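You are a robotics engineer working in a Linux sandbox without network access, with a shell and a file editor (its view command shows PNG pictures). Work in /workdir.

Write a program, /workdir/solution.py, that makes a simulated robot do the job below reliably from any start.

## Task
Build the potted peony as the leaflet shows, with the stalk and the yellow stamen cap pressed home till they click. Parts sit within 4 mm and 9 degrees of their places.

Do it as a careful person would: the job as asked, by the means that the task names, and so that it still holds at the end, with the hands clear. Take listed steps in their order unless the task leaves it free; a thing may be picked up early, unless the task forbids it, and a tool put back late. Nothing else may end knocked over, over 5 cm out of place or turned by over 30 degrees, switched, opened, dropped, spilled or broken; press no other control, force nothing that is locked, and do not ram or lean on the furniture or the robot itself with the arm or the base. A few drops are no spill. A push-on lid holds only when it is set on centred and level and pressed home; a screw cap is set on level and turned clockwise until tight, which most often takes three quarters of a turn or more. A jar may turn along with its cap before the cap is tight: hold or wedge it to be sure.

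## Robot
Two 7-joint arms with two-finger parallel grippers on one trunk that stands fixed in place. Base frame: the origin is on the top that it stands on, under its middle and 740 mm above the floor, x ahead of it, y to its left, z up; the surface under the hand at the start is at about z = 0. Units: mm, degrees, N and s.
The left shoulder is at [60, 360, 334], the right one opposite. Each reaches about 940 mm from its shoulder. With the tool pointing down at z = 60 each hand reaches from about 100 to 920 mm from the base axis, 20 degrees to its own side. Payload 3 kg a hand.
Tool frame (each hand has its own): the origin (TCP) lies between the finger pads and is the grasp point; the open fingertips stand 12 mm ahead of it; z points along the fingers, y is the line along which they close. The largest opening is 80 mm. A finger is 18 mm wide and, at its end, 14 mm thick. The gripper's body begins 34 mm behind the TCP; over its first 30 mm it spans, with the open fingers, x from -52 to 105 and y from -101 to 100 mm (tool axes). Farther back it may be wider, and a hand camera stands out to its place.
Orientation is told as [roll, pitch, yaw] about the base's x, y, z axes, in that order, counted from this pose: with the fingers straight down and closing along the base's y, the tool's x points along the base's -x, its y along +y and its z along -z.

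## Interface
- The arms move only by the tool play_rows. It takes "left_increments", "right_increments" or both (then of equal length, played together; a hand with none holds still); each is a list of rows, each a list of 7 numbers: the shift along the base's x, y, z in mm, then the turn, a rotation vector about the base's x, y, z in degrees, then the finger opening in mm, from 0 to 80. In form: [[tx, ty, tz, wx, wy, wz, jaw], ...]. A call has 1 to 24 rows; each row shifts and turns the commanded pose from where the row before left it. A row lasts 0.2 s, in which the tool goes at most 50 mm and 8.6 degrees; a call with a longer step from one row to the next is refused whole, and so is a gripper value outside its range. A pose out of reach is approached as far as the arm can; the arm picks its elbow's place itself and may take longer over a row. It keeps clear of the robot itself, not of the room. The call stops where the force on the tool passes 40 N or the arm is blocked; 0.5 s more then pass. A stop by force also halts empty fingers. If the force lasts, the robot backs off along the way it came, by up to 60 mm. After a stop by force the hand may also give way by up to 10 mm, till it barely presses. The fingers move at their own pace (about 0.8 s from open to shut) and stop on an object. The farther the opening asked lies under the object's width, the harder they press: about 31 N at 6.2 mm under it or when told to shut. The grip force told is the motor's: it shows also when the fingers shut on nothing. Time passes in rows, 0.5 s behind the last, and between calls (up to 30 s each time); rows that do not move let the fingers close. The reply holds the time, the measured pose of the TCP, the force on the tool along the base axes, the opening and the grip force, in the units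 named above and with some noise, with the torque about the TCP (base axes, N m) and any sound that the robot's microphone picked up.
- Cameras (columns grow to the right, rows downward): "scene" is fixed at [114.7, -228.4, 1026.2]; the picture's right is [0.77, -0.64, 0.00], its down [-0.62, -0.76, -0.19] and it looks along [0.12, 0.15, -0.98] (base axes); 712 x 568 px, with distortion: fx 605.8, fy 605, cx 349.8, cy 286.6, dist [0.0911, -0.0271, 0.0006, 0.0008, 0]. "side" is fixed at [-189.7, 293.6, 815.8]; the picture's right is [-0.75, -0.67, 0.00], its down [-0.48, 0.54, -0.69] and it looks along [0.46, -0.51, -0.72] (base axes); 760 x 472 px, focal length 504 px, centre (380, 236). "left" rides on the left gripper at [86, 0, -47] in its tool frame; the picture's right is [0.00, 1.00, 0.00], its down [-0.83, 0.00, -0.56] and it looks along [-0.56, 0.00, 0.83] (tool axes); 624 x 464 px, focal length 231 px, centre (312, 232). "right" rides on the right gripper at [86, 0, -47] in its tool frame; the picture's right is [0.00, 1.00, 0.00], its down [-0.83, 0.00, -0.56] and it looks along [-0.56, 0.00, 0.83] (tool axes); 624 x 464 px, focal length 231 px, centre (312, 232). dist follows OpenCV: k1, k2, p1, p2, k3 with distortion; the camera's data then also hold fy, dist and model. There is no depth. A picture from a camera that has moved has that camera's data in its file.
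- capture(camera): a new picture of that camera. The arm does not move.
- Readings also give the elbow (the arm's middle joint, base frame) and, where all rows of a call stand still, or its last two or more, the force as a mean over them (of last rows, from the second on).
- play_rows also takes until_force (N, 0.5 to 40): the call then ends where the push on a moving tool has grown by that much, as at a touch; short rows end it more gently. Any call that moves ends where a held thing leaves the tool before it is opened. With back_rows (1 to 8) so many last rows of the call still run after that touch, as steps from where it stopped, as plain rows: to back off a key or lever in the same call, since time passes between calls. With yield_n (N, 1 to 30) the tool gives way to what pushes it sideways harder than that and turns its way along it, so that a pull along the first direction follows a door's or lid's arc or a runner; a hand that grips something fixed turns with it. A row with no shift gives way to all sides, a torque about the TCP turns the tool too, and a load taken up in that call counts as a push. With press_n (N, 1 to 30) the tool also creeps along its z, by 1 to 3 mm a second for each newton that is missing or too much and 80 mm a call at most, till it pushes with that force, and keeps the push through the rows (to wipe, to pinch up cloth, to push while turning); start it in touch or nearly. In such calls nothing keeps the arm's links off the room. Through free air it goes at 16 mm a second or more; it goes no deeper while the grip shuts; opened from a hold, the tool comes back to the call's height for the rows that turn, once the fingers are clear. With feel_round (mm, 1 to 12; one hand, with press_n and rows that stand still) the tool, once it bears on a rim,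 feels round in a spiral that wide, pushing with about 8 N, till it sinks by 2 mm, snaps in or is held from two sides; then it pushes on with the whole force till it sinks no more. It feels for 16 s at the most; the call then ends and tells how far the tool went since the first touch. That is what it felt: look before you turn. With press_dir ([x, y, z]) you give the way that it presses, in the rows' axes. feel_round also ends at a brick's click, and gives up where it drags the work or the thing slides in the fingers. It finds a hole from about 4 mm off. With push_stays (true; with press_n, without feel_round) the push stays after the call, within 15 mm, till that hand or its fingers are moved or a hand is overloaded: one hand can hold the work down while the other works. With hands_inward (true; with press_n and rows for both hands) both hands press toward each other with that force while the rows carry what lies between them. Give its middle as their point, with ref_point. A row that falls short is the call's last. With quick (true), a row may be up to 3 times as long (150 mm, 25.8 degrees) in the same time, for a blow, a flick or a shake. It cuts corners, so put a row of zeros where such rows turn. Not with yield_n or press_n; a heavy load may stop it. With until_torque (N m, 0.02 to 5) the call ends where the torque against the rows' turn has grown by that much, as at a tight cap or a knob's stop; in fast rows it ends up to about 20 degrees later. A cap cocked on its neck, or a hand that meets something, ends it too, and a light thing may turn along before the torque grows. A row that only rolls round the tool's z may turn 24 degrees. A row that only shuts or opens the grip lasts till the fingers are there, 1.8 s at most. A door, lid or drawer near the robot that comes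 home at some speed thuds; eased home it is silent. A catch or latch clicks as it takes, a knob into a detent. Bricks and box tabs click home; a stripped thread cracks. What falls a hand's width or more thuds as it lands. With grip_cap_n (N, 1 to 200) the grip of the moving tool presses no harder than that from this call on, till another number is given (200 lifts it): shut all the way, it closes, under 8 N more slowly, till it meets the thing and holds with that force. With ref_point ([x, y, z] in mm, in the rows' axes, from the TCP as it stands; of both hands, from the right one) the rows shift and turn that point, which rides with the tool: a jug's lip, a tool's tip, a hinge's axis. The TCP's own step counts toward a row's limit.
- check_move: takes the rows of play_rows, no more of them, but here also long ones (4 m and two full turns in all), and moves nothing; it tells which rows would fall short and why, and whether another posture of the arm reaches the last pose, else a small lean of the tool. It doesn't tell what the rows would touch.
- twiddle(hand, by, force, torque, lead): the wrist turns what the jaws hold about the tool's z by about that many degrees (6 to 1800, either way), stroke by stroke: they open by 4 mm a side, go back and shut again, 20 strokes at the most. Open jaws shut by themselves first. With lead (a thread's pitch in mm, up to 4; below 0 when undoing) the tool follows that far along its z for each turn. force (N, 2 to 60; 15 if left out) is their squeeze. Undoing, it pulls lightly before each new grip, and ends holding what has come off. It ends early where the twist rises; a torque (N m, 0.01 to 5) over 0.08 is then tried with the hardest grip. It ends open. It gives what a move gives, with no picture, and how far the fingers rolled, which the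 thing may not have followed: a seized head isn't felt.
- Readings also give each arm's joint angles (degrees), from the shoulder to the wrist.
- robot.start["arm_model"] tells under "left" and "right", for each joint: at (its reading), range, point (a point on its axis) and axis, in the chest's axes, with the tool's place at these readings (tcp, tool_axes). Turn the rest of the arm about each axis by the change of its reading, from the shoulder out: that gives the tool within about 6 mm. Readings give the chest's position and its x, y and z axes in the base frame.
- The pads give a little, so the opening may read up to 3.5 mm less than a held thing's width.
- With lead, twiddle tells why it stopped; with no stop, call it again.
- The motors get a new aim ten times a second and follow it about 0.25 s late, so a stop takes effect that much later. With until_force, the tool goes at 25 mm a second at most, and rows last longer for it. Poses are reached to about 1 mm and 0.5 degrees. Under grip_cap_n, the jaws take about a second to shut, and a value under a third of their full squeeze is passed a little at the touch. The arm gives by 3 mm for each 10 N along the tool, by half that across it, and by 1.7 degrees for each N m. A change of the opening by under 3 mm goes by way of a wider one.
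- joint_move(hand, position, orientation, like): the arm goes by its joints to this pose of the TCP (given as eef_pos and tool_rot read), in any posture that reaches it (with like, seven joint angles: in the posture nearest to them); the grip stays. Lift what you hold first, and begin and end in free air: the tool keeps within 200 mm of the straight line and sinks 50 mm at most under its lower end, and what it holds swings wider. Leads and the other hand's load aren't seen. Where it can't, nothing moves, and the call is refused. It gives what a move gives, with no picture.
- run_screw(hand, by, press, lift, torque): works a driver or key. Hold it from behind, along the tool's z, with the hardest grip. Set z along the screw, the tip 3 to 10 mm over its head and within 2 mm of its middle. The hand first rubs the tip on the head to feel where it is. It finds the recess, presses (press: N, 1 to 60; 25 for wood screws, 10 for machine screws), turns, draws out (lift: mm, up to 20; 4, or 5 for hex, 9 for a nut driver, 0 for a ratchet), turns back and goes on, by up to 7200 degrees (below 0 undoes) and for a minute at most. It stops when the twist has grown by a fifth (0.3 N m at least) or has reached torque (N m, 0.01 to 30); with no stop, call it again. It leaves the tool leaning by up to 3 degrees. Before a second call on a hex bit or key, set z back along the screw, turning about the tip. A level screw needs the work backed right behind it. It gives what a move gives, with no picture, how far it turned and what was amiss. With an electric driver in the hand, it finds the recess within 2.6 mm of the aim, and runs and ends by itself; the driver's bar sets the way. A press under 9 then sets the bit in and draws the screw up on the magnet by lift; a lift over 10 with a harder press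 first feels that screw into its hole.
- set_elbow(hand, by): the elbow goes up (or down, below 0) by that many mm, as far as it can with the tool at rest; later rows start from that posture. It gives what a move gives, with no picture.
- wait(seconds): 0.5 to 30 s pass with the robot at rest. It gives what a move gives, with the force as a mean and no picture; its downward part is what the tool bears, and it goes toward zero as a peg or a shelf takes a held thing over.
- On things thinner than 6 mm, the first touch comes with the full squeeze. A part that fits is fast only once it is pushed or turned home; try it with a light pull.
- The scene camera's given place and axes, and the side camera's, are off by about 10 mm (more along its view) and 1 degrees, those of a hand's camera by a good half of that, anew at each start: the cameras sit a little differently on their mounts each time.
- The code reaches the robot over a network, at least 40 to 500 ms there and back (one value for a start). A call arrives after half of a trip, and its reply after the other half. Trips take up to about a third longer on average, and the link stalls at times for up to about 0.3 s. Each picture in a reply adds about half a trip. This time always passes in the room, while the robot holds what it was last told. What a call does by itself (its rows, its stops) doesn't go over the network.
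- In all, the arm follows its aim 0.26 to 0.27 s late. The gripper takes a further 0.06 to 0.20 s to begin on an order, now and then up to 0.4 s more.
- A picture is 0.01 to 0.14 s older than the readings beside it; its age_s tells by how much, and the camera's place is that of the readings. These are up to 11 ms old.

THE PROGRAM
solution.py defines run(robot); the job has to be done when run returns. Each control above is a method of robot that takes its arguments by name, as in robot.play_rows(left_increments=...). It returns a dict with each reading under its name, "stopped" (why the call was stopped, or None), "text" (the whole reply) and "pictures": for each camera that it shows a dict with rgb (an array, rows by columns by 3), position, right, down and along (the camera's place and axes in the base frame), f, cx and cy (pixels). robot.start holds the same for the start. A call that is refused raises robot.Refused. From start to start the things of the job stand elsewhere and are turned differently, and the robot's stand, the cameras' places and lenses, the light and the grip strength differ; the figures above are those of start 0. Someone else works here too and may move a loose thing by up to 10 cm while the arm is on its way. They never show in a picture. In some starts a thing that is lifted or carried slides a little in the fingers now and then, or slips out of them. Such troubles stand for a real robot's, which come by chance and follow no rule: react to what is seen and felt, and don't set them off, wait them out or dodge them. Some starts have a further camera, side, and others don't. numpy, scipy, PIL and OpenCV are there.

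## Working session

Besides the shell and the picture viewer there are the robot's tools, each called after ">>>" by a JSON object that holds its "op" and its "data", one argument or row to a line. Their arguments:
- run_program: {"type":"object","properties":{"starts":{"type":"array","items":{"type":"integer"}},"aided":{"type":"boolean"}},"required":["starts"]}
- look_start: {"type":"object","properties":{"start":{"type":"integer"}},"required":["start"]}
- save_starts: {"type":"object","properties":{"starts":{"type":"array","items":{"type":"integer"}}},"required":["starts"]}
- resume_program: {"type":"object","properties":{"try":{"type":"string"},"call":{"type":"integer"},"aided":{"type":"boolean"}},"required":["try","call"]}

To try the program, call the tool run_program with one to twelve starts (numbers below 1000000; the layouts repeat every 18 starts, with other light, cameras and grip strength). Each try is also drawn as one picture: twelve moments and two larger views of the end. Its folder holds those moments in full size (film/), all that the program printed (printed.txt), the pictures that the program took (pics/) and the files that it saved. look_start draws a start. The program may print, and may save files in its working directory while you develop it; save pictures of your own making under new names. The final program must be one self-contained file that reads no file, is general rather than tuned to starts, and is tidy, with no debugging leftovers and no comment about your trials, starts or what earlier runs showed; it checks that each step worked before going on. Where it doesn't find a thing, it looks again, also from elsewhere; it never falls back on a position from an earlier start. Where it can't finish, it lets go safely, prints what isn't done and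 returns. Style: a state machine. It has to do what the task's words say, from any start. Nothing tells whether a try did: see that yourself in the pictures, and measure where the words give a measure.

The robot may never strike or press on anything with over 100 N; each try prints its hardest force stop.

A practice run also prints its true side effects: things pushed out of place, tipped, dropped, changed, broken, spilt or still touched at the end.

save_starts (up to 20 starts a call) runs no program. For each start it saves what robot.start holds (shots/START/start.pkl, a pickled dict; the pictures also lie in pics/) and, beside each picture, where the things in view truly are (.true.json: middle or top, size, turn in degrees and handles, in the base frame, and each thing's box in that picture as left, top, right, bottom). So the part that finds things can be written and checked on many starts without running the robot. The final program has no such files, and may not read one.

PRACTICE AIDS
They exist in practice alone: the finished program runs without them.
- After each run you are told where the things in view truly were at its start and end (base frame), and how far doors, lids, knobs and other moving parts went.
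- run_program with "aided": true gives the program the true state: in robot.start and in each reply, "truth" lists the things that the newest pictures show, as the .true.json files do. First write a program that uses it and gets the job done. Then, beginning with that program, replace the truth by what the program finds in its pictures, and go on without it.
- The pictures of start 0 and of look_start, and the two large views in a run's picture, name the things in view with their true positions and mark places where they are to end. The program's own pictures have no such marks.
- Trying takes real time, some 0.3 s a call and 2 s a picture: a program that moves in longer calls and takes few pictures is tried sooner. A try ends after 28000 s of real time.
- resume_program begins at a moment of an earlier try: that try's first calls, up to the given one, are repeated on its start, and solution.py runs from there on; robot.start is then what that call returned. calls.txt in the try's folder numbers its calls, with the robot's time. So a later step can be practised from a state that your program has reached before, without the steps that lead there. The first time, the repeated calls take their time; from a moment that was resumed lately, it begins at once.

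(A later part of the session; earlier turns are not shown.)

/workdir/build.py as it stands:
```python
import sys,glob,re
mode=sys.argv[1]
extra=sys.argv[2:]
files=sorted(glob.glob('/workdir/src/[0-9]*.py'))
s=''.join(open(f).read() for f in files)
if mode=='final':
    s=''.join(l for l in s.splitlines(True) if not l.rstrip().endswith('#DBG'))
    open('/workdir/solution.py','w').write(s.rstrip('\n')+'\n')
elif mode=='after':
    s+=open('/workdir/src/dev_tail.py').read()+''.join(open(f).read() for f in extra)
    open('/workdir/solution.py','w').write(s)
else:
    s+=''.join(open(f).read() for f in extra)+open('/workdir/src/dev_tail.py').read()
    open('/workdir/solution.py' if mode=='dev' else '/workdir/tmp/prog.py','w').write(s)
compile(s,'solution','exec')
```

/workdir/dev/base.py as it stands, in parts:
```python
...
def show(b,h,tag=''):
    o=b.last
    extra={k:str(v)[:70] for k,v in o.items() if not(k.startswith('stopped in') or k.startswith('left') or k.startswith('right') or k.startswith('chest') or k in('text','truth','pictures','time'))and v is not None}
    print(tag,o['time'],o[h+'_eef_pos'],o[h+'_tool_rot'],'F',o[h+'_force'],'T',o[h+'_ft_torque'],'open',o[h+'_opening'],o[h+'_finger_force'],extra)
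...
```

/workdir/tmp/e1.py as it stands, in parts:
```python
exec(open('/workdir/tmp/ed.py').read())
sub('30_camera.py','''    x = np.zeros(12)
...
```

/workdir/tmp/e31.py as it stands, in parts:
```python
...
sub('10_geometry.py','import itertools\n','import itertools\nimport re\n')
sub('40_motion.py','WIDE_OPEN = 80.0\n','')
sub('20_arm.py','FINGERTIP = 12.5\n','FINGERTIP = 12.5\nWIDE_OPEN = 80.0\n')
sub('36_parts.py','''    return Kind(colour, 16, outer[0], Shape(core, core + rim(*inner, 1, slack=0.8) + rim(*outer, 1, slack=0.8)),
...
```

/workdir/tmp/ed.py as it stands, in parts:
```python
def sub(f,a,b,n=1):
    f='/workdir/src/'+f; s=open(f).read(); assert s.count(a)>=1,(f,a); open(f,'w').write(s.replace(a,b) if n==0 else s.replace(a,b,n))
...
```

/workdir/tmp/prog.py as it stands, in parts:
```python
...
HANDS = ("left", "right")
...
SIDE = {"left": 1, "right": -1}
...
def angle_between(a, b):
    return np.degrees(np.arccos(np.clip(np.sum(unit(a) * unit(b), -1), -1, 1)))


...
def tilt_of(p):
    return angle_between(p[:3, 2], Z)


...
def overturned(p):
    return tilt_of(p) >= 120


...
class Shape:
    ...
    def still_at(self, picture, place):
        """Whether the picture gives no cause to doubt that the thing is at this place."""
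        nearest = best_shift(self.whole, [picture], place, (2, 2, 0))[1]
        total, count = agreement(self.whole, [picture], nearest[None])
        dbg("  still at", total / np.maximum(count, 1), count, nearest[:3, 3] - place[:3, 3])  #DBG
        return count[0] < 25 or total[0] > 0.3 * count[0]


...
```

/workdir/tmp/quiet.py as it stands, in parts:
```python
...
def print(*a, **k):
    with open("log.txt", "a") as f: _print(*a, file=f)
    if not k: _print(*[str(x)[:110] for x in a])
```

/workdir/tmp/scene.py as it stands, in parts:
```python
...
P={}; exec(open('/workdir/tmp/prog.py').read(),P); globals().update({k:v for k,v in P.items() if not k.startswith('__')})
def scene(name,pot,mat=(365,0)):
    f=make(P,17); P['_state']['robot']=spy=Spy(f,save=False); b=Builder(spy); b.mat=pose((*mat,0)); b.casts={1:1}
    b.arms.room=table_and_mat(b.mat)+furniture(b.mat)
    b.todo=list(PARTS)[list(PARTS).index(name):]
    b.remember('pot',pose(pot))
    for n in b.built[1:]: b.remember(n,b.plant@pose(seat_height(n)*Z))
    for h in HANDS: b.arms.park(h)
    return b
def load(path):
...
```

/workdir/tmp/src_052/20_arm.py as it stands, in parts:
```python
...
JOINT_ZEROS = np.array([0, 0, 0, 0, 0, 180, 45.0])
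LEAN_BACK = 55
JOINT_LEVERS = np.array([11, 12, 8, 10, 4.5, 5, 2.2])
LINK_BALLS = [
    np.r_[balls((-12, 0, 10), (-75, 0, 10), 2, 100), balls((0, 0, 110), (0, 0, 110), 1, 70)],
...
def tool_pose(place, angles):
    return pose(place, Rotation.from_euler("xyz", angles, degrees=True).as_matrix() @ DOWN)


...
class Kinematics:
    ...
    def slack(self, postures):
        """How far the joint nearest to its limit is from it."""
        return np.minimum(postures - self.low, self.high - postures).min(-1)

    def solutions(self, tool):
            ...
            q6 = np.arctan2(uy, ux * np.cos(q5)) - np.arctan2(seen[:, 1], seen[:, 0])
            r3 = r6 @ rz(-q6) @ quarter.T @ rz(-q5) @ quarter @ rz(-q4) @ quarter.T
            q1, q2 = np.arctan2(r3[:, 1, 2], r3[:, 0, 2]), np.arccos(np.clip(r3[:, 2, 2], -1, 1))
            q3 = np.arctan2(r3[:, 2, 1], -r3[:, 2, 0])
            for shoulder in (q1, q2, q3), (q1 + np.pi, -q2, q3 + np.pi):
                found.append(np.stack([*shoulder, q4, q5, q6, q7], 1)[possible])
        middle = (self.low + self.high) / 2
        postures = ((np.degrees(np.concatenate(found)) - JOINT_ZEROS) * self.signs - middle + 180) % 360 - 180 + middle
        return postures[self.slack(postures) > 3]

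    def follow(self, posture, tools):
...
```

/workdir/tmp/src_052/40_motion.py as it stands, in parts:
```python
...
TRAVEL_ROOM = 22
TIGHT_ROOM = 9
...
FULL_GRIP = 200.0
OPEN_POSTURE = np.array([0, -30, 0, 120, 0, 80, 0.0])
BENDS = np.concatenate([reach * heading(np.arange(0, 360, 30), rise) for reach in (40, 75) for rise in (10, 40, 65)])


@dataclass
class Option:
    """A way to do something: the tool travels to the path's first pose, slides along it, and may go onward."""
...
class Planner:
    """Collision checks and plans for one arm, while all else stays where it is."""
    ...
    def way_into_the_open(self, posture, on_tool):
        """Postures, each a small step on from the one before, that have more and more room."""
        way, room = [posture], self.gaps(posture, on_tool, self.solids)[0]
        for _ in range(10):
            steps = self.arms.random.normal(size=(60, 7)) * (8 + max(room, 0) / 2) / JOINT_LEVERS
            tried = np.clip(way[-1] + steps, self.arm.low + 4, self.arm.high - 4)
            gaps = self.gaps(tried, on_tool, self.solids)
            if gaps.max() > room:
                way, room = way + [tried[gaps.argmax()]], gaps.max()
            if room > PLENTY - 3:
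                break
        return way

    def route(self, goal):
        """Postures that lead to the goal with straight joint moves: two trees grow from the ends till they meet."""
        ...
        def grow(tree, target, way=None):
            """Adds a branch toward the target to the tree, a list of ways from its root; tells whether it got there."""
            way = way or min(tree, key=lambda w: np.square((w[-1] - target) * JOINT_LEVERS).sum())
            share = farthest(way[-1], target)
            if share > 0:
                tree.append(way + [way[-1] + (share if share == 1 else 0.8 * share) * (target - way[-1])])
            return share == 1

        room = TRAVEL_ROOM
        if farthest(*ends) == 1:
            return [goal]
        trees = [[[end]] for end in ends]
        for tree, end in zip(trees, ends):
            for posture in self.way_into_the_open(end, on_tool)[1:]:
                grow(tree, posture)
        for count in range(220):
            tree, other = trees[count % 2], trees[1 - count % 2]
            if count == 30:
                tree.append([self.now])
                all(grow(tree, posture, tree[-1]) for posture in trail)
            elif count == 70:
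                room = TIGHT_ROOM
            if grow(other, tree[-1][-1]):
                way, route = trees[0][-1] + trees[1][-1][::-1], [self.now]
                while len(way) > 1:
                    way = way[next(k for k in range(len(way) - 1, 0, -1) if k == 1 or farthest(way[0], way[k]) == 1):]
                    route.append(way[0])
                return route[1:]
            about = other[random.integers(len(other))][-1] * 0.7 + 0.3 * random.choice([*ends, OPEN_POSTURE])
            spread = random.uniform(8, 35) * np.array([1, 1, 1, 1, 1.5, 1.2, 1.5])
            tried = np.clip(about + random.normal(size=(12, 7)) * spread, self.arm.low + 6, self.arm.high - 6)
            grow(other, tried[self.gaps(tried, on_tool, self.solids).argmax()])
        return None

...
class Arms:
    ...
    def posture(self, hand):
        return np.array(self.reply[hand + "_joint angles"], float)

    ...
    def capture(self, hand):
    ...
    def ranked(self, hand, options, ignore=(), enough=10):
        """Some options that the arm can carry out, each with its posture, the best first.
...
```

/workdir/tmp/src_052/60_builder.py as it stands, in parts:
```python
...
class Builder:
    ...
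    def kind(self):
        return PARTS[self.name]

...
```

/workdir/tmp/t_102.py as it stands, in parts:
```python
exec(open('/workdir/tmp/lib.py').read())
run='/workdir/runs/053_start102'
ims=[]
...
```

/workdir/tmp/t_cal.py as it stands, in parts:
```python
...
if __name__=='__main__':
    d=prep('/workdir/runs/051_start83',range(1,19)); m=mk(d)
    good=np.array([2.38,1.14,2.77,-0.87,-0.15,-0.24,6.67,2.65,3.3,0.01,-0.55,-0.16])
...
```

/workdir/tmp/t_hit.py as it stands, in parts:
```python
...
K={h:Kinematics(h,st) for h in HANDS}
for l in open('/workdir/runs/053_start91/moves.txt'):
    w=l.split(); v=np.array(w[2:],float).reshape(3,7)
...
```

```bash
cd /workdir && grep -n "def look_closely" -B32 -A24 src/*0_*.py | cut -d- -f2- | cut -c1-135; grep -n "still_at" -B14 -A6 src/60_builder.py src/50_survey.py | cut -c1-150; grep -n "petal ring\|def petal\|class Kind" -A3 src/36_parts.py | head -60; cat tmp/t57.py | head -30
```

```text
157-        self.arms.load[self.hand], self.arms.must_hang[self.hand], self.grip = np.zeros((0, 4)), False, None
158-
159-    def hands_from(self, first):
160-        """Both hands, one after the other, each with the other one parked; after some setbacks, the other way round."""
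161-        for hand in (first, OTHER[first])[::1 if self.setbacks % 6 < 3 else -1]:
162-            self.arms.park(OTHER[hand])
163-            yield hand
164-
165-    # looking
166-
167-    def look_round(self, hands, views):
168-        pictures = []
169-        for hand in hands:
170-            self.arms.park(OTHER[hand])
171-            for options in survey_views(hand, self.mat, views):
172-                ranked = self.arms.ranked(hand, options)
173-                if ranked:
174-                    pictures.append(self.arms.look(hand, ranked))
175-        return pictures
176-
177-    def look_again(self, hand, pictures, eyes, marks):
178-        """The pictures and one more of the marks, from an eye that lies well apart from theirs."""
179-        views = views_from(apart_from(pictures, marks[0], eyes), marks)
180-        return pictures + [self.arms.look(hand, self.arms.ranked(hand, views))]
181-
182-    def look_twice(self, hand, eyes, marks):
183-        return self.look_again(hand, self.look_again(hand, [], eyes, marks), eyes, marks)
184-
185-    def free_eyes(self, frame, elevations, ignore):
186-        solids = Solids(self.arms.solids(ignore))
187-        return [(cost, eye) for cost, eye in eyes_round(frame, elevations) if line_is_free(eye, frame[:3, 3], solids)]
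188-
src/60_builder.py:189:    def look_closely(self, hand, frame, elevations, ignore):
190-        return self.look_twice(hand, self.free_eyes(frame, elevations, ignore), [frame[:3, 3]])
191-
192-    def look_along(self, place):
193-        """A picture that looks onto one end of a lying part as squarely as there is room for."""
194-        centre = self.kind.middle(place)
195-        eyes = [(cost + 150 * max(0, 0.8 - abs(unit(eye - centre) @ place[:3, 2])), eye)
196-                for cost, eye in self.free_eyes(pose(centre), (28, 36, 44, 55), [self.name])]
197-        return self.look_again(self.hand, [], eyes, [centre])
198-
199-    def in_hand(self, pictures):
200-        """The pose of the held part, which may have slid or swung, by the last picture and any other; or None."""
201-        shape, tool, from_tool = self.held_shape(), self.arms.tool(self.hand), inverse(self.grip.held)
202-        pivot, gripped = shape.core.points[0, 2], tool @ from_tool
203-        swing = min(12, 900 / (np.linalg.norm(apply(from_tool, pivot * Z)) + 1))
204-        for steps, other in itertools.product((np.arange(-3, 4), np.r_[-7:-3, 4:8]), pictures[:-1]):
205-            swung, pair = tool @ turn(Y, swing * steps) @ from_tool, [other, pictures[-1]]
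206-            found = shape.fit(pair, np.concatenate([turned_about(p, pivot, leanings(12, 12)) for p in swung]),
207-                              (12, 12, 12))
208-            if found is None:
209-                continue
210-            if self.kind in (SLEEVE, CAP) and angle_between(found[:3, 2], gripped[:3, 2]) < 8:
211-                # So short a part shows its axis less well than the fingers set it.
212-                middle = pose(self.kind.length / 2 * Z)
213-                return refine(shape.whole, pair, with_axis(found @ middle, gripped[:3, 2]) @ inverse(middle), 0.3)
src/60_builder.py-413-        arms.slide(hand, down, 2, until_force=TOUCH)
src/60_builder.py-414-        self.let_go()
src/60_builder.py-415-        self.remember(self.name, option.detail, 7)
src/60_builder.py-416-        arms.way_out[hand] = list(option.onward)
src/60_builder.py-417-        arms.draw_back(hand)
src/60_builder.py-418-
src/60_builder.py-419-    def grasp(self, hand, options, place):
src/60_builder.py-420-        """Brings the fingers round the part in the first of these ways that works, and shuts them."""
src/60_builder.py-421-        arms = self.arms
src/60_builder.py-422-        arms.set_jaws(hand, max((option.opening for option in options), default=arms.jaws[hand]))
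src/60_builder.py-423-        option = arms.travel(hand, options)
src/60_builder.py-424-        arms.set_jaws(hand, option.opening)
src/60_builder.py-425-        arms.rest(hand)
src/60_builder.py-426-        shape = overturned(place) and self.kind.underside or self.kind.shape
src/60_builder.py:427:        if not shape.still_at(arms.capture(hand), place):
src/60_builder.py-428-            raise Setback("it has moved")
src/60_builder.py-429-        far, near, taken = option.path
src/60_builder.py-430-        arms.way_out[hand] = [far]
src/60_builder.py-431-        arms.settle(hand, near)
src/60_builder.py-432-        arms.way_out[hand] = [near, far]
src/60_builder.py-433-        stopped = arms.slide(hand, taken, 5, until_force=TOUCH)
27:class Kind:
28-    """A sort of part. Its length is that of its hub; its sight, the elevations from which the hub shows."""
29-    colour: str
30-    length: float
--
155:def petal_ring(colour, inner, outer, grips, sight):
156-    """A bowl of two layers of petals, each given by the radius and the height of its rim."""
157-    core = hub(7.4, 16, 7)
158-    bulk = [cylinder(pose(), 0.65 * outer[0], 0, 12), cylinder(pose(), outer[0] + 1.5, 12, inner[1] + 1)]
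--
207:         "small leaf spray": SMALL_SPRAY, "upper sleeve": SLEEVE, "calyx": CALYX, "large petal ring": LARGE_RING,
208:         "medium petal ring": MEDIUM_RING, "small petal ring": SMALL_RING, "stamen cap": CAP}
209-TIP_HEIGHT = SOCKET_FLOOR + STALK.length
210-
211-
exec(open('/workdir/tmp/scene.py').read())
def sg(b,h,q):
    c,r,l=b.arms.kinematics[h].body(q,hand_balls(60)); D=np.linalg.norm(c[:,:,None]-c[:,None],axis=-1)-r[:,None]-r
    return {(i,j):round(D[:,l==i][:,:,l==j].min()) for i in (0,1,2) for j in (5,6,7,8) if D[:,l==i][:,:,l==j].min()<60}
import pickle
for s in (60,63):
    d=pickle.load(open(f'/workdir/runs/018_start33/s{s:03d}.pkl','rb'))
    b=load(f'/workdir/runs/018_start33/s{s:03d}.pkl'); b.arms.park('right')
    for o in b.good_takings('left',b.places[b.name]): print(o.posture.round(),round(o.cost),sg(b,'left',o.posture),round(angle_between(o.path[0][:3,2],-Z)))
b=load(f'/workdir/runs/018_start33/s061.pkl'); print(b.arms.posture('left').round(),sg(b,'left',b.arms.posture('left')))
b=load(f'/workdir/runs/018_start33/s064.pkl'); print(b.arms.posture('left').round(),sg(b,'left',b.arms.posture('left')))
b=load(f'/workdir/runs/018_start33/s067.pkl'); print(b.arms.posture('left').round(),sg(b,'left',b.arms.posture('left')))
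print(b.arms.kinematics['left'].low,b.arms.kinematics['left'].high)
```

```bash
cd /workdir && sed -n 25,50p src/36_parts.py; sed -n 152,205p src/36_parts.py; grep -n "def eyes_round" -A12 src/*0_*.py | cut -c1-160; grep -n "def lies\|def overturned\|def tilt_of" -A3 src/[0-9]*.py | cut -c1-160; grep -n "sight" src/[0-9]*.py | cut -c1-170; cat tmp/scene.py; grep -h "still at" runs/051_*/log.txt runs/053_*/log.txt | awk '{print $5}' | tr -d '[]' | sort -n | head -24 | tr '\n' ' '
```

```text
@dataclass(eq=False)
class Kind:
    """A sort of part. Its length is that of its hub; its sight, the elevations from which the hub shows."""
    colour: str
    length: float
    radius: float
    shape: Shape
    bulk: list
    grips: list
    sight: tuple = (15, 25, 35)
    rolls: bool = False
    underside: Shape = None
    foot_grips: list = ()

    @property
    def height(self):
        return max(s.at[2, 3] + s.half[2] for s in self.bulk)

    def solids(self, place, slop=0.0):
        return [Solid(place @ s.at, (s.half[0], s.half[1], s.half[2] + slop), s.radius + slop) for s in self.bulk]

    def middle(self, place):
        return apply(place, self.length / 2 * Z)

    def footprint(self, points):
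                underside=underside(7.2, edges, 3), foot_grips=foot_grips(7.2, 4))


def petal_ring(colour, inner, outer, grips, sight):
    """A bowl of two layers of petals, each given by the radius and the height of its rim."""
    core = hub(7.4, 16, 7)
    bulk = [cylinder(pose(), 0.65 * outer[0], 0, 12), cylinder(pose(), outer[0] + 1.5, 12, inner[1] + 1)]
    hold = (outer[0] - 1, inner[1] - 2) if 2 * outer[0] < WIDE_OPEN else (7.4, 1.5)
    return Kind(colour, 16, outer[0], Shape(core, core + rim(*inner, 1, slack=0.8) + rim(*outer, 1, slack=0.8)),
                bulk, grips, sight, underside=underside(7.4, rim(*outer, -1, slack=0.8)), foot_grips=foot_grips(*hold))


def plain(outline):
    return Shape(outline, outline)


def stalk_tip(top, bare):
    """The stalk's upper end at this height, with so much of it bare."""
    return rim(3.9, top - 1.8, 1) + rim(2.5, top, 1, False) + wall(3.85, top - bare, top - 1)


BORE = 4.65
ALL_ROUND = range(0, 180, 15)
SOCKET_MOUTH, SOCKET_FLOOR, COLLAR_TOP = 65, 36, 56.5
SOCKET = rim(6, SOCKET_MOUTH, 1, False) + rim(9.2, 64.4, 1)
FOOT, TIP = rim(3.9, 1.5, -1) + wall(3.85, 1, 30), stalk_tip(210, 25)
SHAFT = wall(3.85, 30, 50) + rim(7.2, 55, 1, slack=0.5) + wall(3.85, 62, 150)
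STALK_FOOT = Shape(FOOT, FOOT + SHAFT)

POT = Kind("green", 0, 44, Shape(SOCKET, SOCKET + rim(44.25, 70, 1, False, 0.3) + rim(48, 69, 1, slack=0.3)),
           [cylinder(pose(), 42, 0, 35), cylinder(pose(), 45, 35, 56), cylinder(pose(), 49.5, 56, 71)], [])
STALK = Kind("green", 210, 4, Shape(TIP, TIP + wall(3.85, 150, 185) + SHAFT), [cylinder(pose(), 4, 0, 210)],
             side_grips((0, 0, 200), 0, ALL_ROUND, 30, 7.5, (0, 15)), (20, 30, 40), True)
SLEEVE = Kind("green", 25, 7, plain(tube(7, BORE, 0.2, 24.7)), [cylinder(pose(), 7, 0, 25)],
              side_grips((0, 0, 20.5), 0, ALL_ROUND, 32, 13.5), rolls=True)
CAP_BODY = rim(7.8, 17, 1) + wall(7.8, 0, 17) + rim(7.7, 0.2, -1)
CAP_GRIPS = (side_grips((0, 0, 23), 0, ALL_ROUND, 32, 15, (0, 12, 21))
             + side_grips((0, 0, 20), 0, ALL_ROUND, 32, 15, (28, 35, 44, 51, 56)))
CAP = Kind("yellow", 20, 8, Shape(CAP_BODY, CAP_BODY + rim(7.8, 8.7, 0, slack=0.5) + rim(4.5, 0, -1, False)),
           [cylinder(pose(), 8, 0, 20)], CAP_GRIPS, rolls=True, foot_grips=from_below(CAP_GRIPS, 20))
LARGE_SPRAY = spray([(7, 1.8, 5.7), (19.9, 9.8, 11.3), (32.8, 15.9, 16.1), (45.7, 16.9, 19.1), (58.6, 11.7, 19.7),
                     (71.5, 0, 18.1)], 42, 34)
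SMALL_SPRAY = spray([(7, 1.6, 4.8), (16, 7.4, 10.7), (25, 11.7, 15.4), (34, 12.3, 18.4), (43, 8.6, 19.1),
                     (52, 0, 17.6)], 31, 25)
SEPAL = [(8, 1.6, 7), (11.7, 4.3, 9.7), (15.5, 5.7, 11.7), (19.2, 5.5, 12.9), (22.9, 3.9, 13), (26.6, 0, 11.9)]
CALYX = Kind("green", 14, 26.6, Shape(hub(8.3, 14.3, 2), hub(8.3, 14.3, 2) + leaves(SEPAL, 5), 5),
             [cylinder(pose(), 27, 0, 15)], side_grips((3, 0, 17.5), 90, range(0, 360, 72), 66, 45)
             + awkward(side_grips((23, 0, 17.5), 0, range(0, 360, 72), 26, 11)), (20, 30, 40),
             underside=underside(8.3, leaves(SEPAL, 5), 5), foot_grips=foot_grips(8.3, 5.5))
LARGE_RING = petal_ring("pale", (47.5, 31.5), (52.5, 26.3), rim_grips((45, 0, 30), 31, 48), (27, 33, 39))
MEDIUM_RING = petal_ring("pink", (37.75, 31), (42.75, 25.2), rim_grips((36, 0, 30.5), 26, 43), (36, 40, 45))
SMALL_RING = petal_ring("pink", (25, 25.8), (27.75, 21.5), side_grips((0, 0, 24), 0, ALL_ROUND, 72, 53.5), (36, 42, 48))

# In the leaflet's order.
src/50_survey.py:168:def eyes_round(frame, elevations, ranges=(125, 165, 205)):
src/50_survey.py-169-    """Places for the camera all round the frame's z, each with a cost."""
src/50_survey.py-170-    middle = elevations[len(elevations) // 2]
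src/50_survey.py-171-    return [((distance - ranges[0]) / 4 + abs(elevation - middle) / 3,
src/50_survey.py-172-             apply(frame, distance * heading(azimuth, elevation)))
src/50_survey.py-173-            for azimuth in range(0, 360, 20) for elevation in elevations for distance in ranges]
src/50_survey.py-174-
src/50_survey.py-175-
src/50_survey.py-176-def apart_from(pictures, centre, eyes):
src/50_survey.py-177-    """The eyes from which the centre is seen across the ways that the pictures show it, the squarest cheapest."""
src/50_survey.py-178-    for picture in pictures:
src/50_survey.py-179-        angles = [angle_between(eye - centre, picture.eye - centre) for _, eye in eyes]
src/50_survey.py-180-        eyes = [(cost + max(0, 55 - angle, angle - 120) / 1.5, eye)
src/10_geometry.py:93:def tilt_of(p):
src/10_geometry.py-94-    return angle_between(p[:3, 2], Z)
src/10_geometry.py-95-
src/10_geometry.py-96-
src/10_geometry.py:97:def lies(p):
src/10_geometry.py-98-    return 60 < tilt_of(p) < 120
src/10_geometry.py-99-
src/10_geometry.py-100-
src/10_geometry.py:101:def overturned(p):
src/10_geometry.py-102-    return tilt_of(p) >= 120
src/10_geometry.py-103-
src/10_geometry.py-104-
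src/36_parts.py:28:    """A sort of part. Its length is that of its hub; its sight, the elevations from which the hub shows."""
src/36_parts.py:35:    sight: tuple = (15, 25, 35)
src/36_parts.py:155:def petal_ring(colour, inner, outer, grips, sight):
src/36_parts.py:161:                bulk, grips, sight, underside=underside(7.4, rim(*outer, -1, slack=0.8)), foot_grips=foot_grips(*hold))
src/60_builder.py:54:def share_in_sight(eye, points, blockers):
src/60_builder.py:301:        """Ways to thread the part that leave it in sight from the other hand's side."""
src/60_builder.py:304:        eyes = core.mean(0) + 125 * heading(azimuths, self.kind.sight[1])
src/60_builder.py:306:        sight = np.array([share_in_sight(eye, core, holder) for eye in eyes]) * roomy
src/60_builder.py:312:                options.append(threading(8 * k - 40 * facing @ sight / facing.sum(), self.name, frame, grip, depth))
src/60_builder.py:576:        pictures = self.look_closely(taker, place @ pose(shape.core.points[0] * Z), (self.kind.sight[-1], 52, 63), [])
src/60_builder.py:631:                             for cost, eye in eyes_round(pose(centre), np.add(kind.sight, rise))
src/60_builder.py:632:                             if (share := share_in_sight(eye, apply(part, core), holder)) > 0.35] for rise in (0, 12)]
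src/60_builder.py:634:                   if line_is_free(eye, mouth, body) and share_in_sight(eye, mouth[None], holder)]
src/60_builder.py:701:        pictures = self.look_closely(next(self.hands_from(OTHER[self.hand])), seat @ core, kind.sight,
"""a builder in a made-up state, on the kinematic stand-in"""
import sys,time,numpy as np
sys.path.insert(0,'/workdir/tmp')
from fake import make
P={}; exec(open('/workdir/tmp/prog.py').read(),P); globals().update({k:v for k,v in P.items() if not k.startswith('__')})
def scene(name,pot,mat=(365,0)):
    f=make(P,17); P['_state']['robot']=spy=Spy(f,save=False); b=Builder(spy); b.mat=pose((*mat,0)); b.casts={1:1}
    b.arms.room=table_and_mat(b.mat)+furniture(b.mat)
    b.todo=list(PARTS)[list(PARTS).index(name):]
    b.remember('pot',pose(pot))
    for n in b.built[1:]: b.remember(n,b.plant@pose(seat_height(n)*Z))
    for h in HANDS: b.arms.park(h)
    return b
def load(path):
    import pickle
    d=pickle.load(open(path,'rb')); f=make(P,17); P['_state']['robot']=spy=Spy(f,save=False); b=Builder(spy)
    for k,v in d['b'].items(): setattr(b,k,Grip(**v['grip']) if isinstance(v,dict) and 'grip' in v else Option(**v['option']) if isinstance(v,dict) and 'option' in v else v)
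    for k,v in d['arms'].items(): setattr(b.arms,k,v)
    b.arms.things={n:[Solid(**s) for s in ss] for n,ss in d['things'].items()}
    b.arms.room=table_and_mat(b.mat)+furniture(b.mat)
    for h in HANDS: f.q[h]=np.array(d['reply'][h+'_joint angles']); f.op[h]=d['reply'][h+'_opening']
    if "pot" in b.places: b.remember("pot",b.plant)
    b.arms.reply=f.reply(); print('state',d['state'],[b.name],b.hand,'setbacks',b.setbacks)
    return b
def why(b,hand,options,ignore=()):
    from collections import Counter
    pl=Planner(b.arms,hand); S=Solids(b.arms.solids(ignore)); out=Counter(); best={}
    named=[('stand',s) for s in robot_stand()]+[('room%d'%i,s) for i,s in enumerate(b.arms.room)]+[(n,s) for n,ss in b.arms.things.items() for s in ss]
    def culprit(tools,sp,ign):
        c=sp[:,:3]@np.array(tools)[:,:3,:3].transpose(0,2,1)+np.array(tools)[:,None,:3,3]
        return min([(sphere_clearances(pl.robot,c,sp[:,3]).min(),'otherarm')]+[(Solids([s]).clearances(c,sp[:,3]).min(),n) for n,s in named if n not in ign])
    for o in options:
        steps=along(o.path); loaded=b.arms.on_tool(hand,o.opening)
        g=pl.hand_gaps(steps,hand_balls(o.opening),S).min() if steps else 45
        if g<SNUG: k='slide:'+culprit(steps,hand_balls(o.opening),ignore)[1]
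        elif (g:=pl.hand_gaps(o.path[:1],loaded,pl.solids)[0])<(5 if steps else VIEW_ROOM): k='start:'+culprit(o.path[:1],loaded,())[1]
        elif not len(ps:=pl.arm.solutions(o.path[0])): k='noIK'
        elif (g:=pl.gaps(ps,loaded,pl.solids).max())<4: k='armgap'
        elif pl.with_posture(o,S) is None: k='glide'
        else: k='OK'
        out[k]+=1; best[k]=max(best.get(k,-99),g)
        if k=='armgap' and g>-8:
            q=ps[pl.gaps(ps,loaded,pl.solids).argmax()]; c,r,l=pl.arm.body(q,loaded); m=l>=2; print('      armgap %.1f'%g,q.round(),'solids %.0f other %.0f'%(pl.solids.clearances(c[:,m],r[m]+ARM_ROOM*(l[m]<7))[0],sphere_clearances(pl.robot,c[:,m],r[m])[0])) if out[k]%5==1 else 0
    print('  ',hand,len(options),{k:(v,round(float(best[k]),1)) for k,v in out.items()})
def why_pick(b):
    r=b.arms.ranked
    for h in HANDS:
        b.arms.park(OTHER[h]); b.arms.ranked=lambda hand,options,ignore=(),enough=10: why(b,hand,options,ignore)
        b.takings(h,b.places[b.name]); b.arms.ranked=r
-0.06 -0.03 0.03 0.12 0.17 0.18 0.26 0.44 0.44 0.45 0.47 0.47 0.48 0.48 0.49 0.49 0.49 0.49 0.49 0.5 0.5 0.51 0.52 0.53 
```

```bash
cd /workdir && cat > tmp/e2.py <<'E'
exec(open('/workdir/tmp/ed.py').read())
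sub('20_arm.py','LEAN_BACK = 55\n','LEAN_BACK = 55\nSWIVEL = 95\n')
sub('20_arm.py','        return postures[self.slack(postures) > 3]\n','        return postures[(self.slack(postures) > 3) & (np.abs(postures[:, 2]) < SWIVEL)]\n')
sub('40_motion.py','OPEN_POSTURE = np.array([0, -30, 0, 120, 0, 80, 0.0])\n','''OPEN_POSTURE = np.array([0, -30, 0, 120, 0, 80, 0.0])
# Waypoints keep within these joint angles: for a more strained posture, the robot may take another in its place.
EASY_POSTURES = np.array([(-150, -40, -60, 20, -152, -15, -190), (150, 55, 60, 163, 152, 160, 100)])
''')
sub('40_motion.py','np.clip(about + random.normal(size=(12, 7)) * spread, self.arm.low + 6, self.arm.high - 6)','np.clip(about + random.normal(size=(12, 7)) * spread, *EASY_POSTURES)')
sub('40_motion.py','''        for _ in range(10):
            steps = self.arms.random.normal(size=(60, 7)) * (8 + max(room, 0) / 2) / JOINT_LEVERS
            tried = np.clip(way[-1] + steps, self.arm.low + 4, self.arm.high - 4)
''','''        for _ in range(10):
            steps = self.arms.random.normal(size=(60, 7)) * (8 + max(room, 0) / 2) / JOINT_LEVERS
            bounds = np.vstack([EASY_POSTURES, way[-1]])
            tried = np.clip(way[-1] + steps, bounds.min(0), bounds.max(0))
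''')
sub('36_parts.py','''    def footprint(self, points):''','''    def hides_hub(self, place, eye):
        """Whether the part leans so far away from the eye that its hub does not show."""
        return 15 < tilt_of(place) <= 60 and 90 - angle_between(eye - place[:3, 3], place[:3, 2]) < self.sight[0]

    def footprint(self, points):''')
sub('60_builder.py','''        shape = overturned(place) and self.kind.underside or self.kind.shape
        if not shape.still_at(arms.capture(hand), place):
''','''        shape, picture = overturned(place) and self.kind.underside or self.kind.shape, arms.capture(hand)
        if not (self.kind.hides_hub(place, picture.eye) or shape.still_at(picture, place)):
''')
E
cp tmp/prog.py tmp/prog_old.py; python3 tmp/e2.py && python3 build.py lib && cat > tmp/t_routes.py <<'E'
import sys
src=open('/workdir/tmp/scene.py').read().replace('tmp/prog.py','tmp/'+sys.argv[1]).replace("; print('state',d['state'],[b.name],b.hand,'setbacks',b.setbacks)","")
exec(src)
import glob,pickle
P['print']=lambda *a,**k:None
n=fail=rrt=wp=strained=0; t0=time.time(); L=0; fails=[]
for run in ['053_start91','053_start102','053_start100','051_start73','051_start83']:
    fs=sorted(glob.glob(f'/workdir/runs/{run}/s[0-9]*.pkl'))
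    for f in fs:
        d=pickle.load(open(f,'rb'))
        if d['state'] not in ('carry','thread','check','pick'): continue
        b=load(f)
        for h in HANDS:
            a=b.arms; a.trail[h]=list(a.trail[h])
            homes=a.ranked(h,[Option(0,[tool_pose((400,SIDE[h]*330,420),(0,0,0))])])
            if not homes: continue
            r=Planner(a,h).route(homes[0].posture); n+=1
            if r is None: fail+=1; fails.append(run[4:]+f[-8:-4]+h[0]); continue
            if len(r)>1:
                rrt+=1; W=np.array(r[:-1]); wp+=len(W); strained+=int(((W[:,1]<-44)|((W[:,5]<-22)&(W[:,1]<-25))|(abs(W[:,2])>80)).sum())
                L+=(np.abs(np.diff([a.posture(h)]+r,axis=0))@JOINT_LEVERS).sum()
print(sys.argv[1],'n',n,'fail',fail,'rrt',rrt,'waypoints',wp,'strained',strained,'len',round(L/max(rrt,1)),'t',round(time.time()-t0),fails)
E
(OMP_NUM_THREADS=1 timeout 400 python3 tmp/t_routes.py prog_old.py 2>&1 | tail -3 & OMP_NUM_THREADS=1 timeout 400 python3 tmp/t_routes.py prog.py 2>&1 | tail -3; wait)
```

```text
prog_old.py n 472 fail 0 rrt 248 waypoints 338 strained 116 len 2269 t 41 []
prog.py n 472 fail 4 rrt 244 waypoints 332 strained 16 len 1906 t 45 ['start91s115r', 'start91s118r', 'start83s055r', 'start83s057r']
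```

```bash
cd /workdir && sed -n 428,446p src/60_builder.py; sed -n 612,810p src/60_builder.py
```

```text
            raise Setback("it has moved")
        far, near, taken = option.path
        arms.way_out[hand] = [far]
        arms.settle(hand, near)
        arms.way_out[hand] = [near, far]
        stopped = arms.slide(hand, taken, 5, until_force=TOUCH)
        if np.linalg.norm(difference(arms.tool(hand), taken)[0]) > 3:
            raise Setback(f"the fingers did not get round it: {stopped}")
        arms.shut(hand, option.detail)
        dbg("  shut", arms.opening(hand), option.detail.width, difference(taken, arms.tool(hand))[0], angle_between(taken[:3, 2], -Z))  #DBG
        if not option.detail.fits(arms.opening(hand)):
            arms.set_jaws(hand, option.opening)
            raise Setback("the fingers did not shut on it")
        self.forget(self.name)
        return option

    # states

    def get_bearings(self):
        """Brings the part over the plant."""
        arms = self.arms
        arms.park(OTHER[self.hand])
        options = self.threadings(self.hand, self.grip)
        if not options:
            return self.move_aside
        option = arms.travel(self.hand, options)
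        arms.rest(self.hand)
        self.check_hold()
        arms.claim(self.hand, option.path + option.onward)
        return self.aim

    def aim(self):
        """The other hand measures the held part and what it is to meet, in the same two pictures if it can."""
        arms, kind, looker, core = self.arms, self.kind, OTHER[self.hand], self.held_shape().core.points
        part = arms.tool(self.hand) @ inverse(self.grip.held)
        centre, mouth = apply(part, core[0] * Z), apply(self.plant, mouth_height(kind) * Z)
        holder, body = arms.spheres(self.hand, loaded=False), Solids(kind.solids(part, 2))
        eyes, steep_eyes = [[(cost + 80 * (1 - share), eye)
                             for cost, eye in eyes_round(pose(centre), np.add(kind.sight, rise))
                             if (share := share_in_sight(eye, apply(part, core), holder)) > 0.35] for rise in (0, 12)]
        on_both = [(cost, eye) for cost, eye in eyes
                   if line_is_free(eye, mouth, body) and share_in_sight(eye, mouth[None], holder)]
        pictures = self.look_twice(looker, on_both, [centre, mouth])
        self.check_hold()
        plant = guide_for(self.name).fit(pictures, [self.plant], (15, 15, 3), 0.3)
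        if plant is None:
            dbg_aim(self, pictures, part, None, plant)  #DBG
            self.move_plant(seek_plant(pictures, self.plant, self.built), 0)
            raise Setback("the plant is not where it was seen")
        found = self.in_hand(pictures)
        while found is None and len(pictures) < 4:
            pictures = self.look_again(looker, pictures, steep_eyes + [(cost + 8, eye) for cost, eye in eyes], [centre])
            self.check_hold()
            found = self.in_hand(pictures)
        dbg_aim(self, pictures, part, found, plant)  #DBG
        self.move_plant(plant, mouth_height(kind))
        if found is None:
            raise Setback("it is not to be made out in the hand")
        self.hold(replace(self.grip, held=inverse(found) @ arms.tool(self.hand)))
        if angle_between(found[:3, 2], part[:3, 2]) > 15:
            raise Setback("it has swung in the fingers")
        return self.thread

    def thread(self):
        """Lines the part up, and lowers it gently as far as the hand has room."""
        arms, hand = self.arms, self.hand
        arms.claim(hand, None)
        level = with_axis(arms.tool(hand) @ inverse(self.grip.held), self.plant[:3, 2])
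        frame = self.plant @ turn(Z, azimuth_of((inverse(self.plant) @ level)[:3, 0]) + self.turn_wanted(level))
        for depth in threading_depths(self.name):
            option = threading(0, self.name, frame, self.grip, depth)
            if arms.can_slide(hand, [arms.tool(hand), *option.path, *option.onward], self.grip.opening):
                break
        else:
            raise Setback("the hand has no room to thread it")
        over, threaded = option.path
        arms.slide(hand, over)
        arms.way_out[hand] = [over]
        arms.settle(hand, between(over, threaded, (HOVER - 6) / (HOVER + depth)))
        self.check_hold()
        home = mouth_height(self.kind) - seat_height(self.name)
        goal = shifted(threaded, -2 * frame[:3, 2]) if depth == home else threaded
        arms.clicked = False
        stopped = arms.slide(hand, goal, 2.5, until_force=TOUCH)
        reached = depth - difference(threaded, arms.tool(hand))[0] @ frame[:3, 2]
        dbg("  threaded", depth, reached, arms.reply[hand + "_force"], arms.opening(hand))  #DBG
        if self.kind in (STALK, CAP) and stopped and reached > 2.5 and not arms.clicked:
            arms.slide(hand, goal, 2, until_force=PRESS)
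        elif reached < min(depth, 10) - 2:
            raise Setback("it did not go on")
        self.check_hold()
        if self.kind is STALK and not arms.clicked:
            raise Setback("it did not click")
        arms.way_out[hand] = list(option.onward)
        self.remember(self.name, frame @ pose(seat_height(self.name) * Z))
        return self.release

    def release(self):
        self.released = True
        self.let_go()
        self.arms.rest(self.hand)
        self.arms.draw_back(self.hand)
        return self.check

    def check(self):
        """Makes sure that the part sits in its place on the plant."""
        kind, seat = self.kind, self.plant @ pose(seat_height(self.name) * Z)
        core = pose(kind.shape.core.points[0] * Z)
        pictures = self.look_closely(next(self.hands_from(OTHER[self.hand])), seat @ core, kind.sight,
                                     [self.name, "stalk"])
        found = kind.shape.fit(pictures, [seat], (12, 12, 4) if kind is STALK else (4, 4, 8))
        dbg_dump("check", pictures=pictures, name=self.name, guess=seat, found=found)  #DBG
        if found is None:
            raise Setback("it is not seen in its place")
        dbg("  seat", apply(inverse(seat), found[:3, 3]), angle_between(found[:3, 2], seat[:3, 2]), azimuth_of(found[:3, 0]))  #DBG
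        if kind is STALK:
            self.move_plant(found @ pose(-SOCKET_FLOOR * Z), TIP_HEIGHT)
            seat = self.plant @ pose(SOCKET_FLOOR * Z)
        self.remember(self.name, seat @ turn(Z, azimuth_of((inverse(seat) @ found)[:3, 0])))
        off, _ = difference(seat @ core, found @ core)
        stands_proud = kind is CAP and not (self.presses and self.arms.clicked and off[2] < 1.3)
        if (stands_proud or self.arms.popped) and self.presses < 3:
            return self.press_home
        if np.linalg.norm(off) > 4 or angle_between(found[:3, 2], seat[:3, 2]) > 9:
            raise Setback("it does not sit in its place")
        if kind is CAP and not self.arms.clicked:
            raise Setback("it did not click")
        return self.stagger if abs(self.turn_wanted(found)) > 5 else self.next_part

    def stagger(self):
        """Turns the small spray, which is free to spin as it slides down, with one finger on the edge of a leaf."""
        place, options = self.places[self.name], []
        wanted, width = self.turn_wanted(place), self.kind.grips[0].width
        beside = (34, np.sign(wanted) * (WIDE_OPEN - width) / 2, 18)
        for grip in side_grips(beside, 0, (0, 120, 240), WIDE_OPEN, width, (36, 45, 55, 65, 75)):
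            near, end = place @ turn(Z, np.array([-12 * np.sign(wanted), np.clip(wanted, -35, 35)])) @ grip.taken
            options.append(Option(grip.cost, [near @ pose(-APPROACH * Z), near, end], detail=np.zeros(3)))
        if self.setbacks < TRIES / 3 and self.push(self.name, options):
            return self.check
        print(f"Not done: turning the {self.name} by {wanted:.0f} degrees")
        return self.next_part

    def press_home(self):
        """Pushes with the shut fingers on the cap, or on a stalk that has come loose."""
        arms = self.arms
        top = FINGERTIP + (seat_height(self.name) + CAP.length if self.kind is CAP else TIP_HEIGHT)
        paths = [[self.plant @ turn(Z, spin) @ pose((top + height) * Z, DOWN) for height in (APPROACH, -10)]
                 for spin in np.arange(0, 360, 30.0)]
        hand = self.hand = next(self.hands_from(self.hand))
        arms.set_jaws(hand, 0)
        options = arms.ranked(hand, [Option(0, path, 0) for path in paths], ["stalk", self.name, self.built[-1]])
        over, pressed = arms.travel(hand, options).path
        arms.way_out[hand] = [over]
        arms.settle(hand, between(over, pressed, 0.6))
        self.presses, arms.popped = self.presses + 1, False
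        for force in PRESS, HARD_PRESS:
            arms.slide(hand, pressed, 2, until_force=force)
            dbg("  pressed", difference(pressed, arms.tool(hand))[0], arms.reply[hand + "_force"])  #DBG
        arms.draw_back(hand)
        return self.check

    def next_part(self):
        if (self.early or self.todo).pop(0) == "pot":
            self.early = self.todo[2:]
        self.released = False
        self.setbacks = self.presses = 0
        self.arms.start_afresh()
        return self.look_ahead if self.early else self.find if self.todo else self.finish

    def recover(self):
        """Gets the hand clear and takes the step up again, with more or less of a liking for other ways to do it."""
        self.setbacks += 1
        self.arms.whim = 5.0 * (self.setbacks % 10)
        self.arms.claim(self.hand, None)
        if self.setbacks > TRIES + 3:
            return self.give_up
        if self.grip and not self.holds_part():
            self.let_go()
        for hand in HANDS:
            self.arms.draw_back(hand)
        if self.setbacks > TRIES or not self.todo:
            return self.finish
        if not self.casts:
            return self.get_bearings
        if self.released:
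            return self.check if self.setbacks % 3 else self.survey
        if self.grip:
            return self.deliver
        if self.early and self.setbacks > 4:
            return self.next_part
        return self.find if self.setbacks % 6 else self.survey

    def finish(self):
        """Puts down what is still held, and draws both hands away."""
        if self.grip:
            self.put_down(self.puttings())
        for hand in HANDS:
            self.arms.park(hand)
        print("Not done: " + ", ".join(self.todo) if self.todo else "The peony is built.")
        return None

    def give_up(self):
        """With no way left to plan, lowers what is still held till it touches, and lets go of it there."""
        if self.grip:
            tool = self.arms.tool(self.hand)
            self.arms.slide(self.hand, shifted(tool, -tool[2, 3] * Z), 4, until_force=TOUCH)
            self.let_go()
            self.arms.slide(self.hand, tool, 5, until_force=BUMP)
        print("Not done:", ", ".join(self.todo) or "drawing the hands back")
        return None


def run(robot):
    Builder(robot).run()
```

```bash
cd /workdir && cat > tmp/e3.py <<'E'
exec(open('/workdir/tmp/ed.py').read())
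sub('40_motion.py','# Waypoints keep within these joint angles: for a more strained posture, the robot may take another in its place.','# Waypoints keep within these joint angles if they can: the robot may swap a more strained posture for another.')
sub('40_motion.py','        room = TRAVEL_ROOM\n','        room, limits = TRAVEL_ROOM, EASY_POSTURES\n')
sub('40_motion.py','for count in range(220):','for count in range(330):')
sub('40_motion.py','''                room = TIGHT_ROOM
''','''                room = TIGHT_ROOM
            elif count == 180:
                limits = self.arm.low + 8, self.arm.high - 8
''')
sub('40_motion.py','* spread, *EASY_POSTURES)','* spread, *limits)')
E
python3 tmp/e3.py && python3 build.py lib && sed -i "s/for run in \[.*\]:/for run in sys.argv[2:]:/; s/fails.append(run\[4:\]+f\[-8:-4\]+h\[0\])/fails.append((run[4:]+f[-8:-4]+h[0],d['state'],a.posture(h).round()))/" tmp/t_routes.py && (OMP_NUM_THREADS=1 timeout 400 python3 tmp/t_routes.py prog.py 053_start91 053_start102 053_start100 051_start73 051_start83 051_start74 051_start75 2>&1 | tail -3 & OMP_NUM_THREADS=1 timeout 400 python3 tmp/t_routes.py prog.py 051_start77 051_start79 051_start80 051_start81 051_start82 051_start85 051_start86 051_start89 2>&1 | tail -3; wait); grep -n "PRESS =" src/*.py; grep -h "pressed \[" runs/051_*/log.txt runs/053_*/log.txt | sed 's/.*, //; s/\]//' | sort -n | tail -8 | tr '\n' ' '; grep -h "gives way" runs/05[13]_*/log.txt runs/04[0-2]_*/log.txt | cut -c1-80 | tail -20
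```

```text
prog.py n 678 fail 0 rrt 193 waypoints 263 strained 13 len 2737 t 56 []
prog.py n 658 fail 2 rrt 298 waypoints 414 strained 19 len 2077 t 60 [('start91s115r', 'thread', array([  27.,  -29.,   23.,  145., -135.,  -24.,   45.])), ('start91s118r', 'carry', array([  27.,  -29.,   23.,  145., -135.,  -24.,   45.]))]
src/60_builder.py:9:PRESS = 14.0
src/60_builder.py:10:HARD_PRESS = 25.0
22.1 22.3 22.4 22.7 22.9 22.9 23.4 24.9 [696.0 c422]   gives way [-0.9 -1.8  5.8]
[726.7 c393]   gives way [ 0.5 -0.5  6.6]
[994.1 c522]   gives way [ 0.1 -0.6  6.3]
grep: runs/04[0-2]_*/log.txt: No such file or directory
```

```bash
cd /workdir && grep -h "pressed \[" runs/051_*/log.txt runs/053_*/log.txt | sed 's/.*, //; s/\]//' | paste - - | tr '\n' ';'; echo; tail -42 runs/052_start92/calls.txt | awk '{printf "%s:%s:%s ", $1,$2,substr($4,1,4)}'; echo; tail -16 runs/053_start92/log.txt | cut -c1-150; python3 build.py final; awk 'length>120' solution.py | wc -l
```

```text
0.3	22.7;0.8	0.4;0.0	1.5;1.7	22.3;0.4	24.9;0.3	2.2;1.0	1.1;0.9	2.5;0.7	22.1;-0.3	21.2;2.1	20.1;0.4	22.9;0.9	21.5;0.8	23.4;0.0	22.4;0.8	18.2;1.7	-0.1;-0.3	1.5;0.7	0.7;1.5	0.9;1.0	22.9;-0.1	19.4;
616:1032.3:join 617:1033.1:play 618:1033.3:capt 619:1035.0:join 620:1037.8:join 621:1039.0:join 622:1039.8:play 623:1040.0:capt 624:1043.3:join 625:1044.7:join 626:1046.4:play 627:1049.0:join 628:1052.0:play 629:1055.0:play 630:1056.9:play 631:1058.5:play 632:1060.8:join 633:1062.5:play 634:1065.2:join 635:1066.1:play 636:1066.3:capt 637:1070.7:join 638:1071.5:play 639:1071.7:capt 640:1074.7:join 641:1076.3:play 642:1078.9:join 643:1081.2:play 644:1082.0:play 645:1082.9:play 646:1086.0:play 647:1087.9:play 648:1089.6:play 649:1091.8:join 650:1093.3:play 651:1096.2:join 652:1097.0:play 653:1097.2:capt 654:1101.6:join 655:1102.5:play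 656:1102.6:capt 657:1105.5:join 
[1102.0 c679]   threaded 7 6.91 [-0.5, -0.9, -0.4] 14.30
[1102.0 c679] release ['stamen cap'] left s119 cpu 121
[1105.8 c682] check ['stamen cap'] left s120 cpu 121
[1117.6 c691]   fit [105, 106] [0.71 0.78] [80. 79.] [70.] [345.    0.1 246.5] z[-0.02 -0.    1.  ]
[1117.6 c691]   seat [ 0.25 -0.02  1.99] 1.12 0.03
[1117.6 c691] press_home ['stamen cap'] left s121 cpu 122
[1134.2 c699] heard snap
[1134.2 c699]   pressed [ 1.1  -0.78 10.66] [0.0, 0.3, -0.1]
[1136.0 c700]   pressed [ 0.8  -0.88 10.46] [-0.5, 0.8, 19.4]
[1137.7 c701] check ['stamen cap'] left s122 cpu 122
[1150.7 c709]   fit [107, 108] [0.81 0.77] [79. 80.] [74.] [345.3   0.2 245.7] z[-0.035 -0.023  0.999]
[1150.7 c709]   seat [0.48 0.08 1.12] 2.39 -0.03
[1150.7 c709] next_part ['stamen cap'] left s123 cpu 122
[1150.7 c709] finish [] left s124 cpu 122
The peony is built.
[1154.0 c710] cpu 121.47 pictures 108 MB 358
0
```

```bash
cd /workdir && cp solution.py tmp/solution_054.py && cat > solution.py <<'E'
def run(robot):
    s = robot.start
    print(s["stopped"], s["left_force"], s["right_force"], s["left_eef_pos"], s["right_eef_pos"], s.get("heard"))
    print([(k, v) for k, v in s.items() if "hard" in k or "peak" in k])
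E
```

```text
(no output)
```

>>> {"op": "resume_program", "data": {
  "try": "052_start92",
  "call": 647
}}

```text
start 92: the program ran to its end; ended at 1081 s after 0 calls; force stops 0; side effects: peony cap is still touched; picture: runs/054_start92/film.png
truly, at the start (base frame, mm): weighted pot middle [345.0, 0.0, 41.0], turned -90.0 degrees; large leaf spray middle [431.0, 180.0, 18.0], turned -90.0 degrees; stem sleeve middle [333.0, -109.0, 21.0], turned 6.0 degrees; small leaf spray middle [287.0, 134.0, 18.0], turned 159.0 degrees; stem sleeve middle [135.0, 129.0, 13.0], turned 2.0 degrees; calyx middle [459.0, 57.0, 15.0], turned 58.0 degrees; large petal ring middle [435.0, -140.0, 24.0], turned -90.0 degrees; medium petal ring middle [204.0, -271.0, 18.0], turned -49.0 degrees; small petal ring middle [152.0, -104.0, 14.0], turned 88.0 degrees; flower stalk middle [482.0, -251.0, 113.0], turned -90.0 degrees; stamen cap middle [195.0, 137.0, 10.0], turned -98.0 degrees; leaflet middle [625.0, 0.0, 133.0], turned -90.0 degrees; folded teal t-shirt middle [450.0, 415.0, 31.0], turned -89.0 degrees; teal t-shirt middle [493.0, -472.0, 26.0]; folded teal t-shirt middle [460.0, 419.0, 10.0], turned -91.0 degrees; shirt basket middle [495.0, -480.0, 30.0], turned -90.0 degrees
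truly, at the end (base frame, mm): weighted pot middle [345.0, 0.0, 41.0], turned -90.0 degrees; large leaf spray middle [346.0, -15.0, 110.0], turned -89.0 degrees; stem sleeve middle [346.0, 0.0, 128.0], turned 177.0 degrees; small leaf spray middle [336.0, -7.0, 150.0], turned -150.0 degrees; stem sleeve middle [346.0, -1.0, 169.0], turned 3.0 degrees; calyx middle [347.0, 0.0, 189.0], turned 10.0 degrees; large petal ring middle [345.0, -1.0, 212.0], turned -65.0 degrees; medium petal ring middle [345.0, 1.0, 228.0], turned -93.0 degrees; small petal ring middle [345.0, -1.0, 241.0], turned 13.0 degrees; flower stalk middle [345.0, 0.0, 149.0], turned -45.0 degrees; stamen cap middle [345.0, 0.0, 255.0], turned 169.0 degrees; peony board middle [365.0, 0.0, 18.0], turned -90.0 degrees; leaflet middle [625.0, 0.0, 133.0], turned -90.0 degrees; teal t-shirt middle [493.0, -472.0, 26.0]; shirt basket middle [495.0, -480.0, 30.0], turned -90.0 degrees
None [-1.9, 0.6, 19.5] [0.0, -1.2, -0.5] [344.9, -0.2, 277.5] [419.7, -379.6, 380.1] None
[]
```

```bash
cd /workdir && cp tmp/solution_054.py solution.py
```

```text
(no output)
```

```bash
cd /workdir && python3 build.py final && md5sum solution.py tmp/solution_054.py && rm -rf tmp/src_054 && cp -r src tmp/src_054 && grep -c "dbg\|DBG" solution.py
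```

```text
4c9e30338f88185d39cf3e357f857e9e  solution.py
4c9e30338f88185d39cf3e357f857e9e  tmp/solution_054.py
0
```

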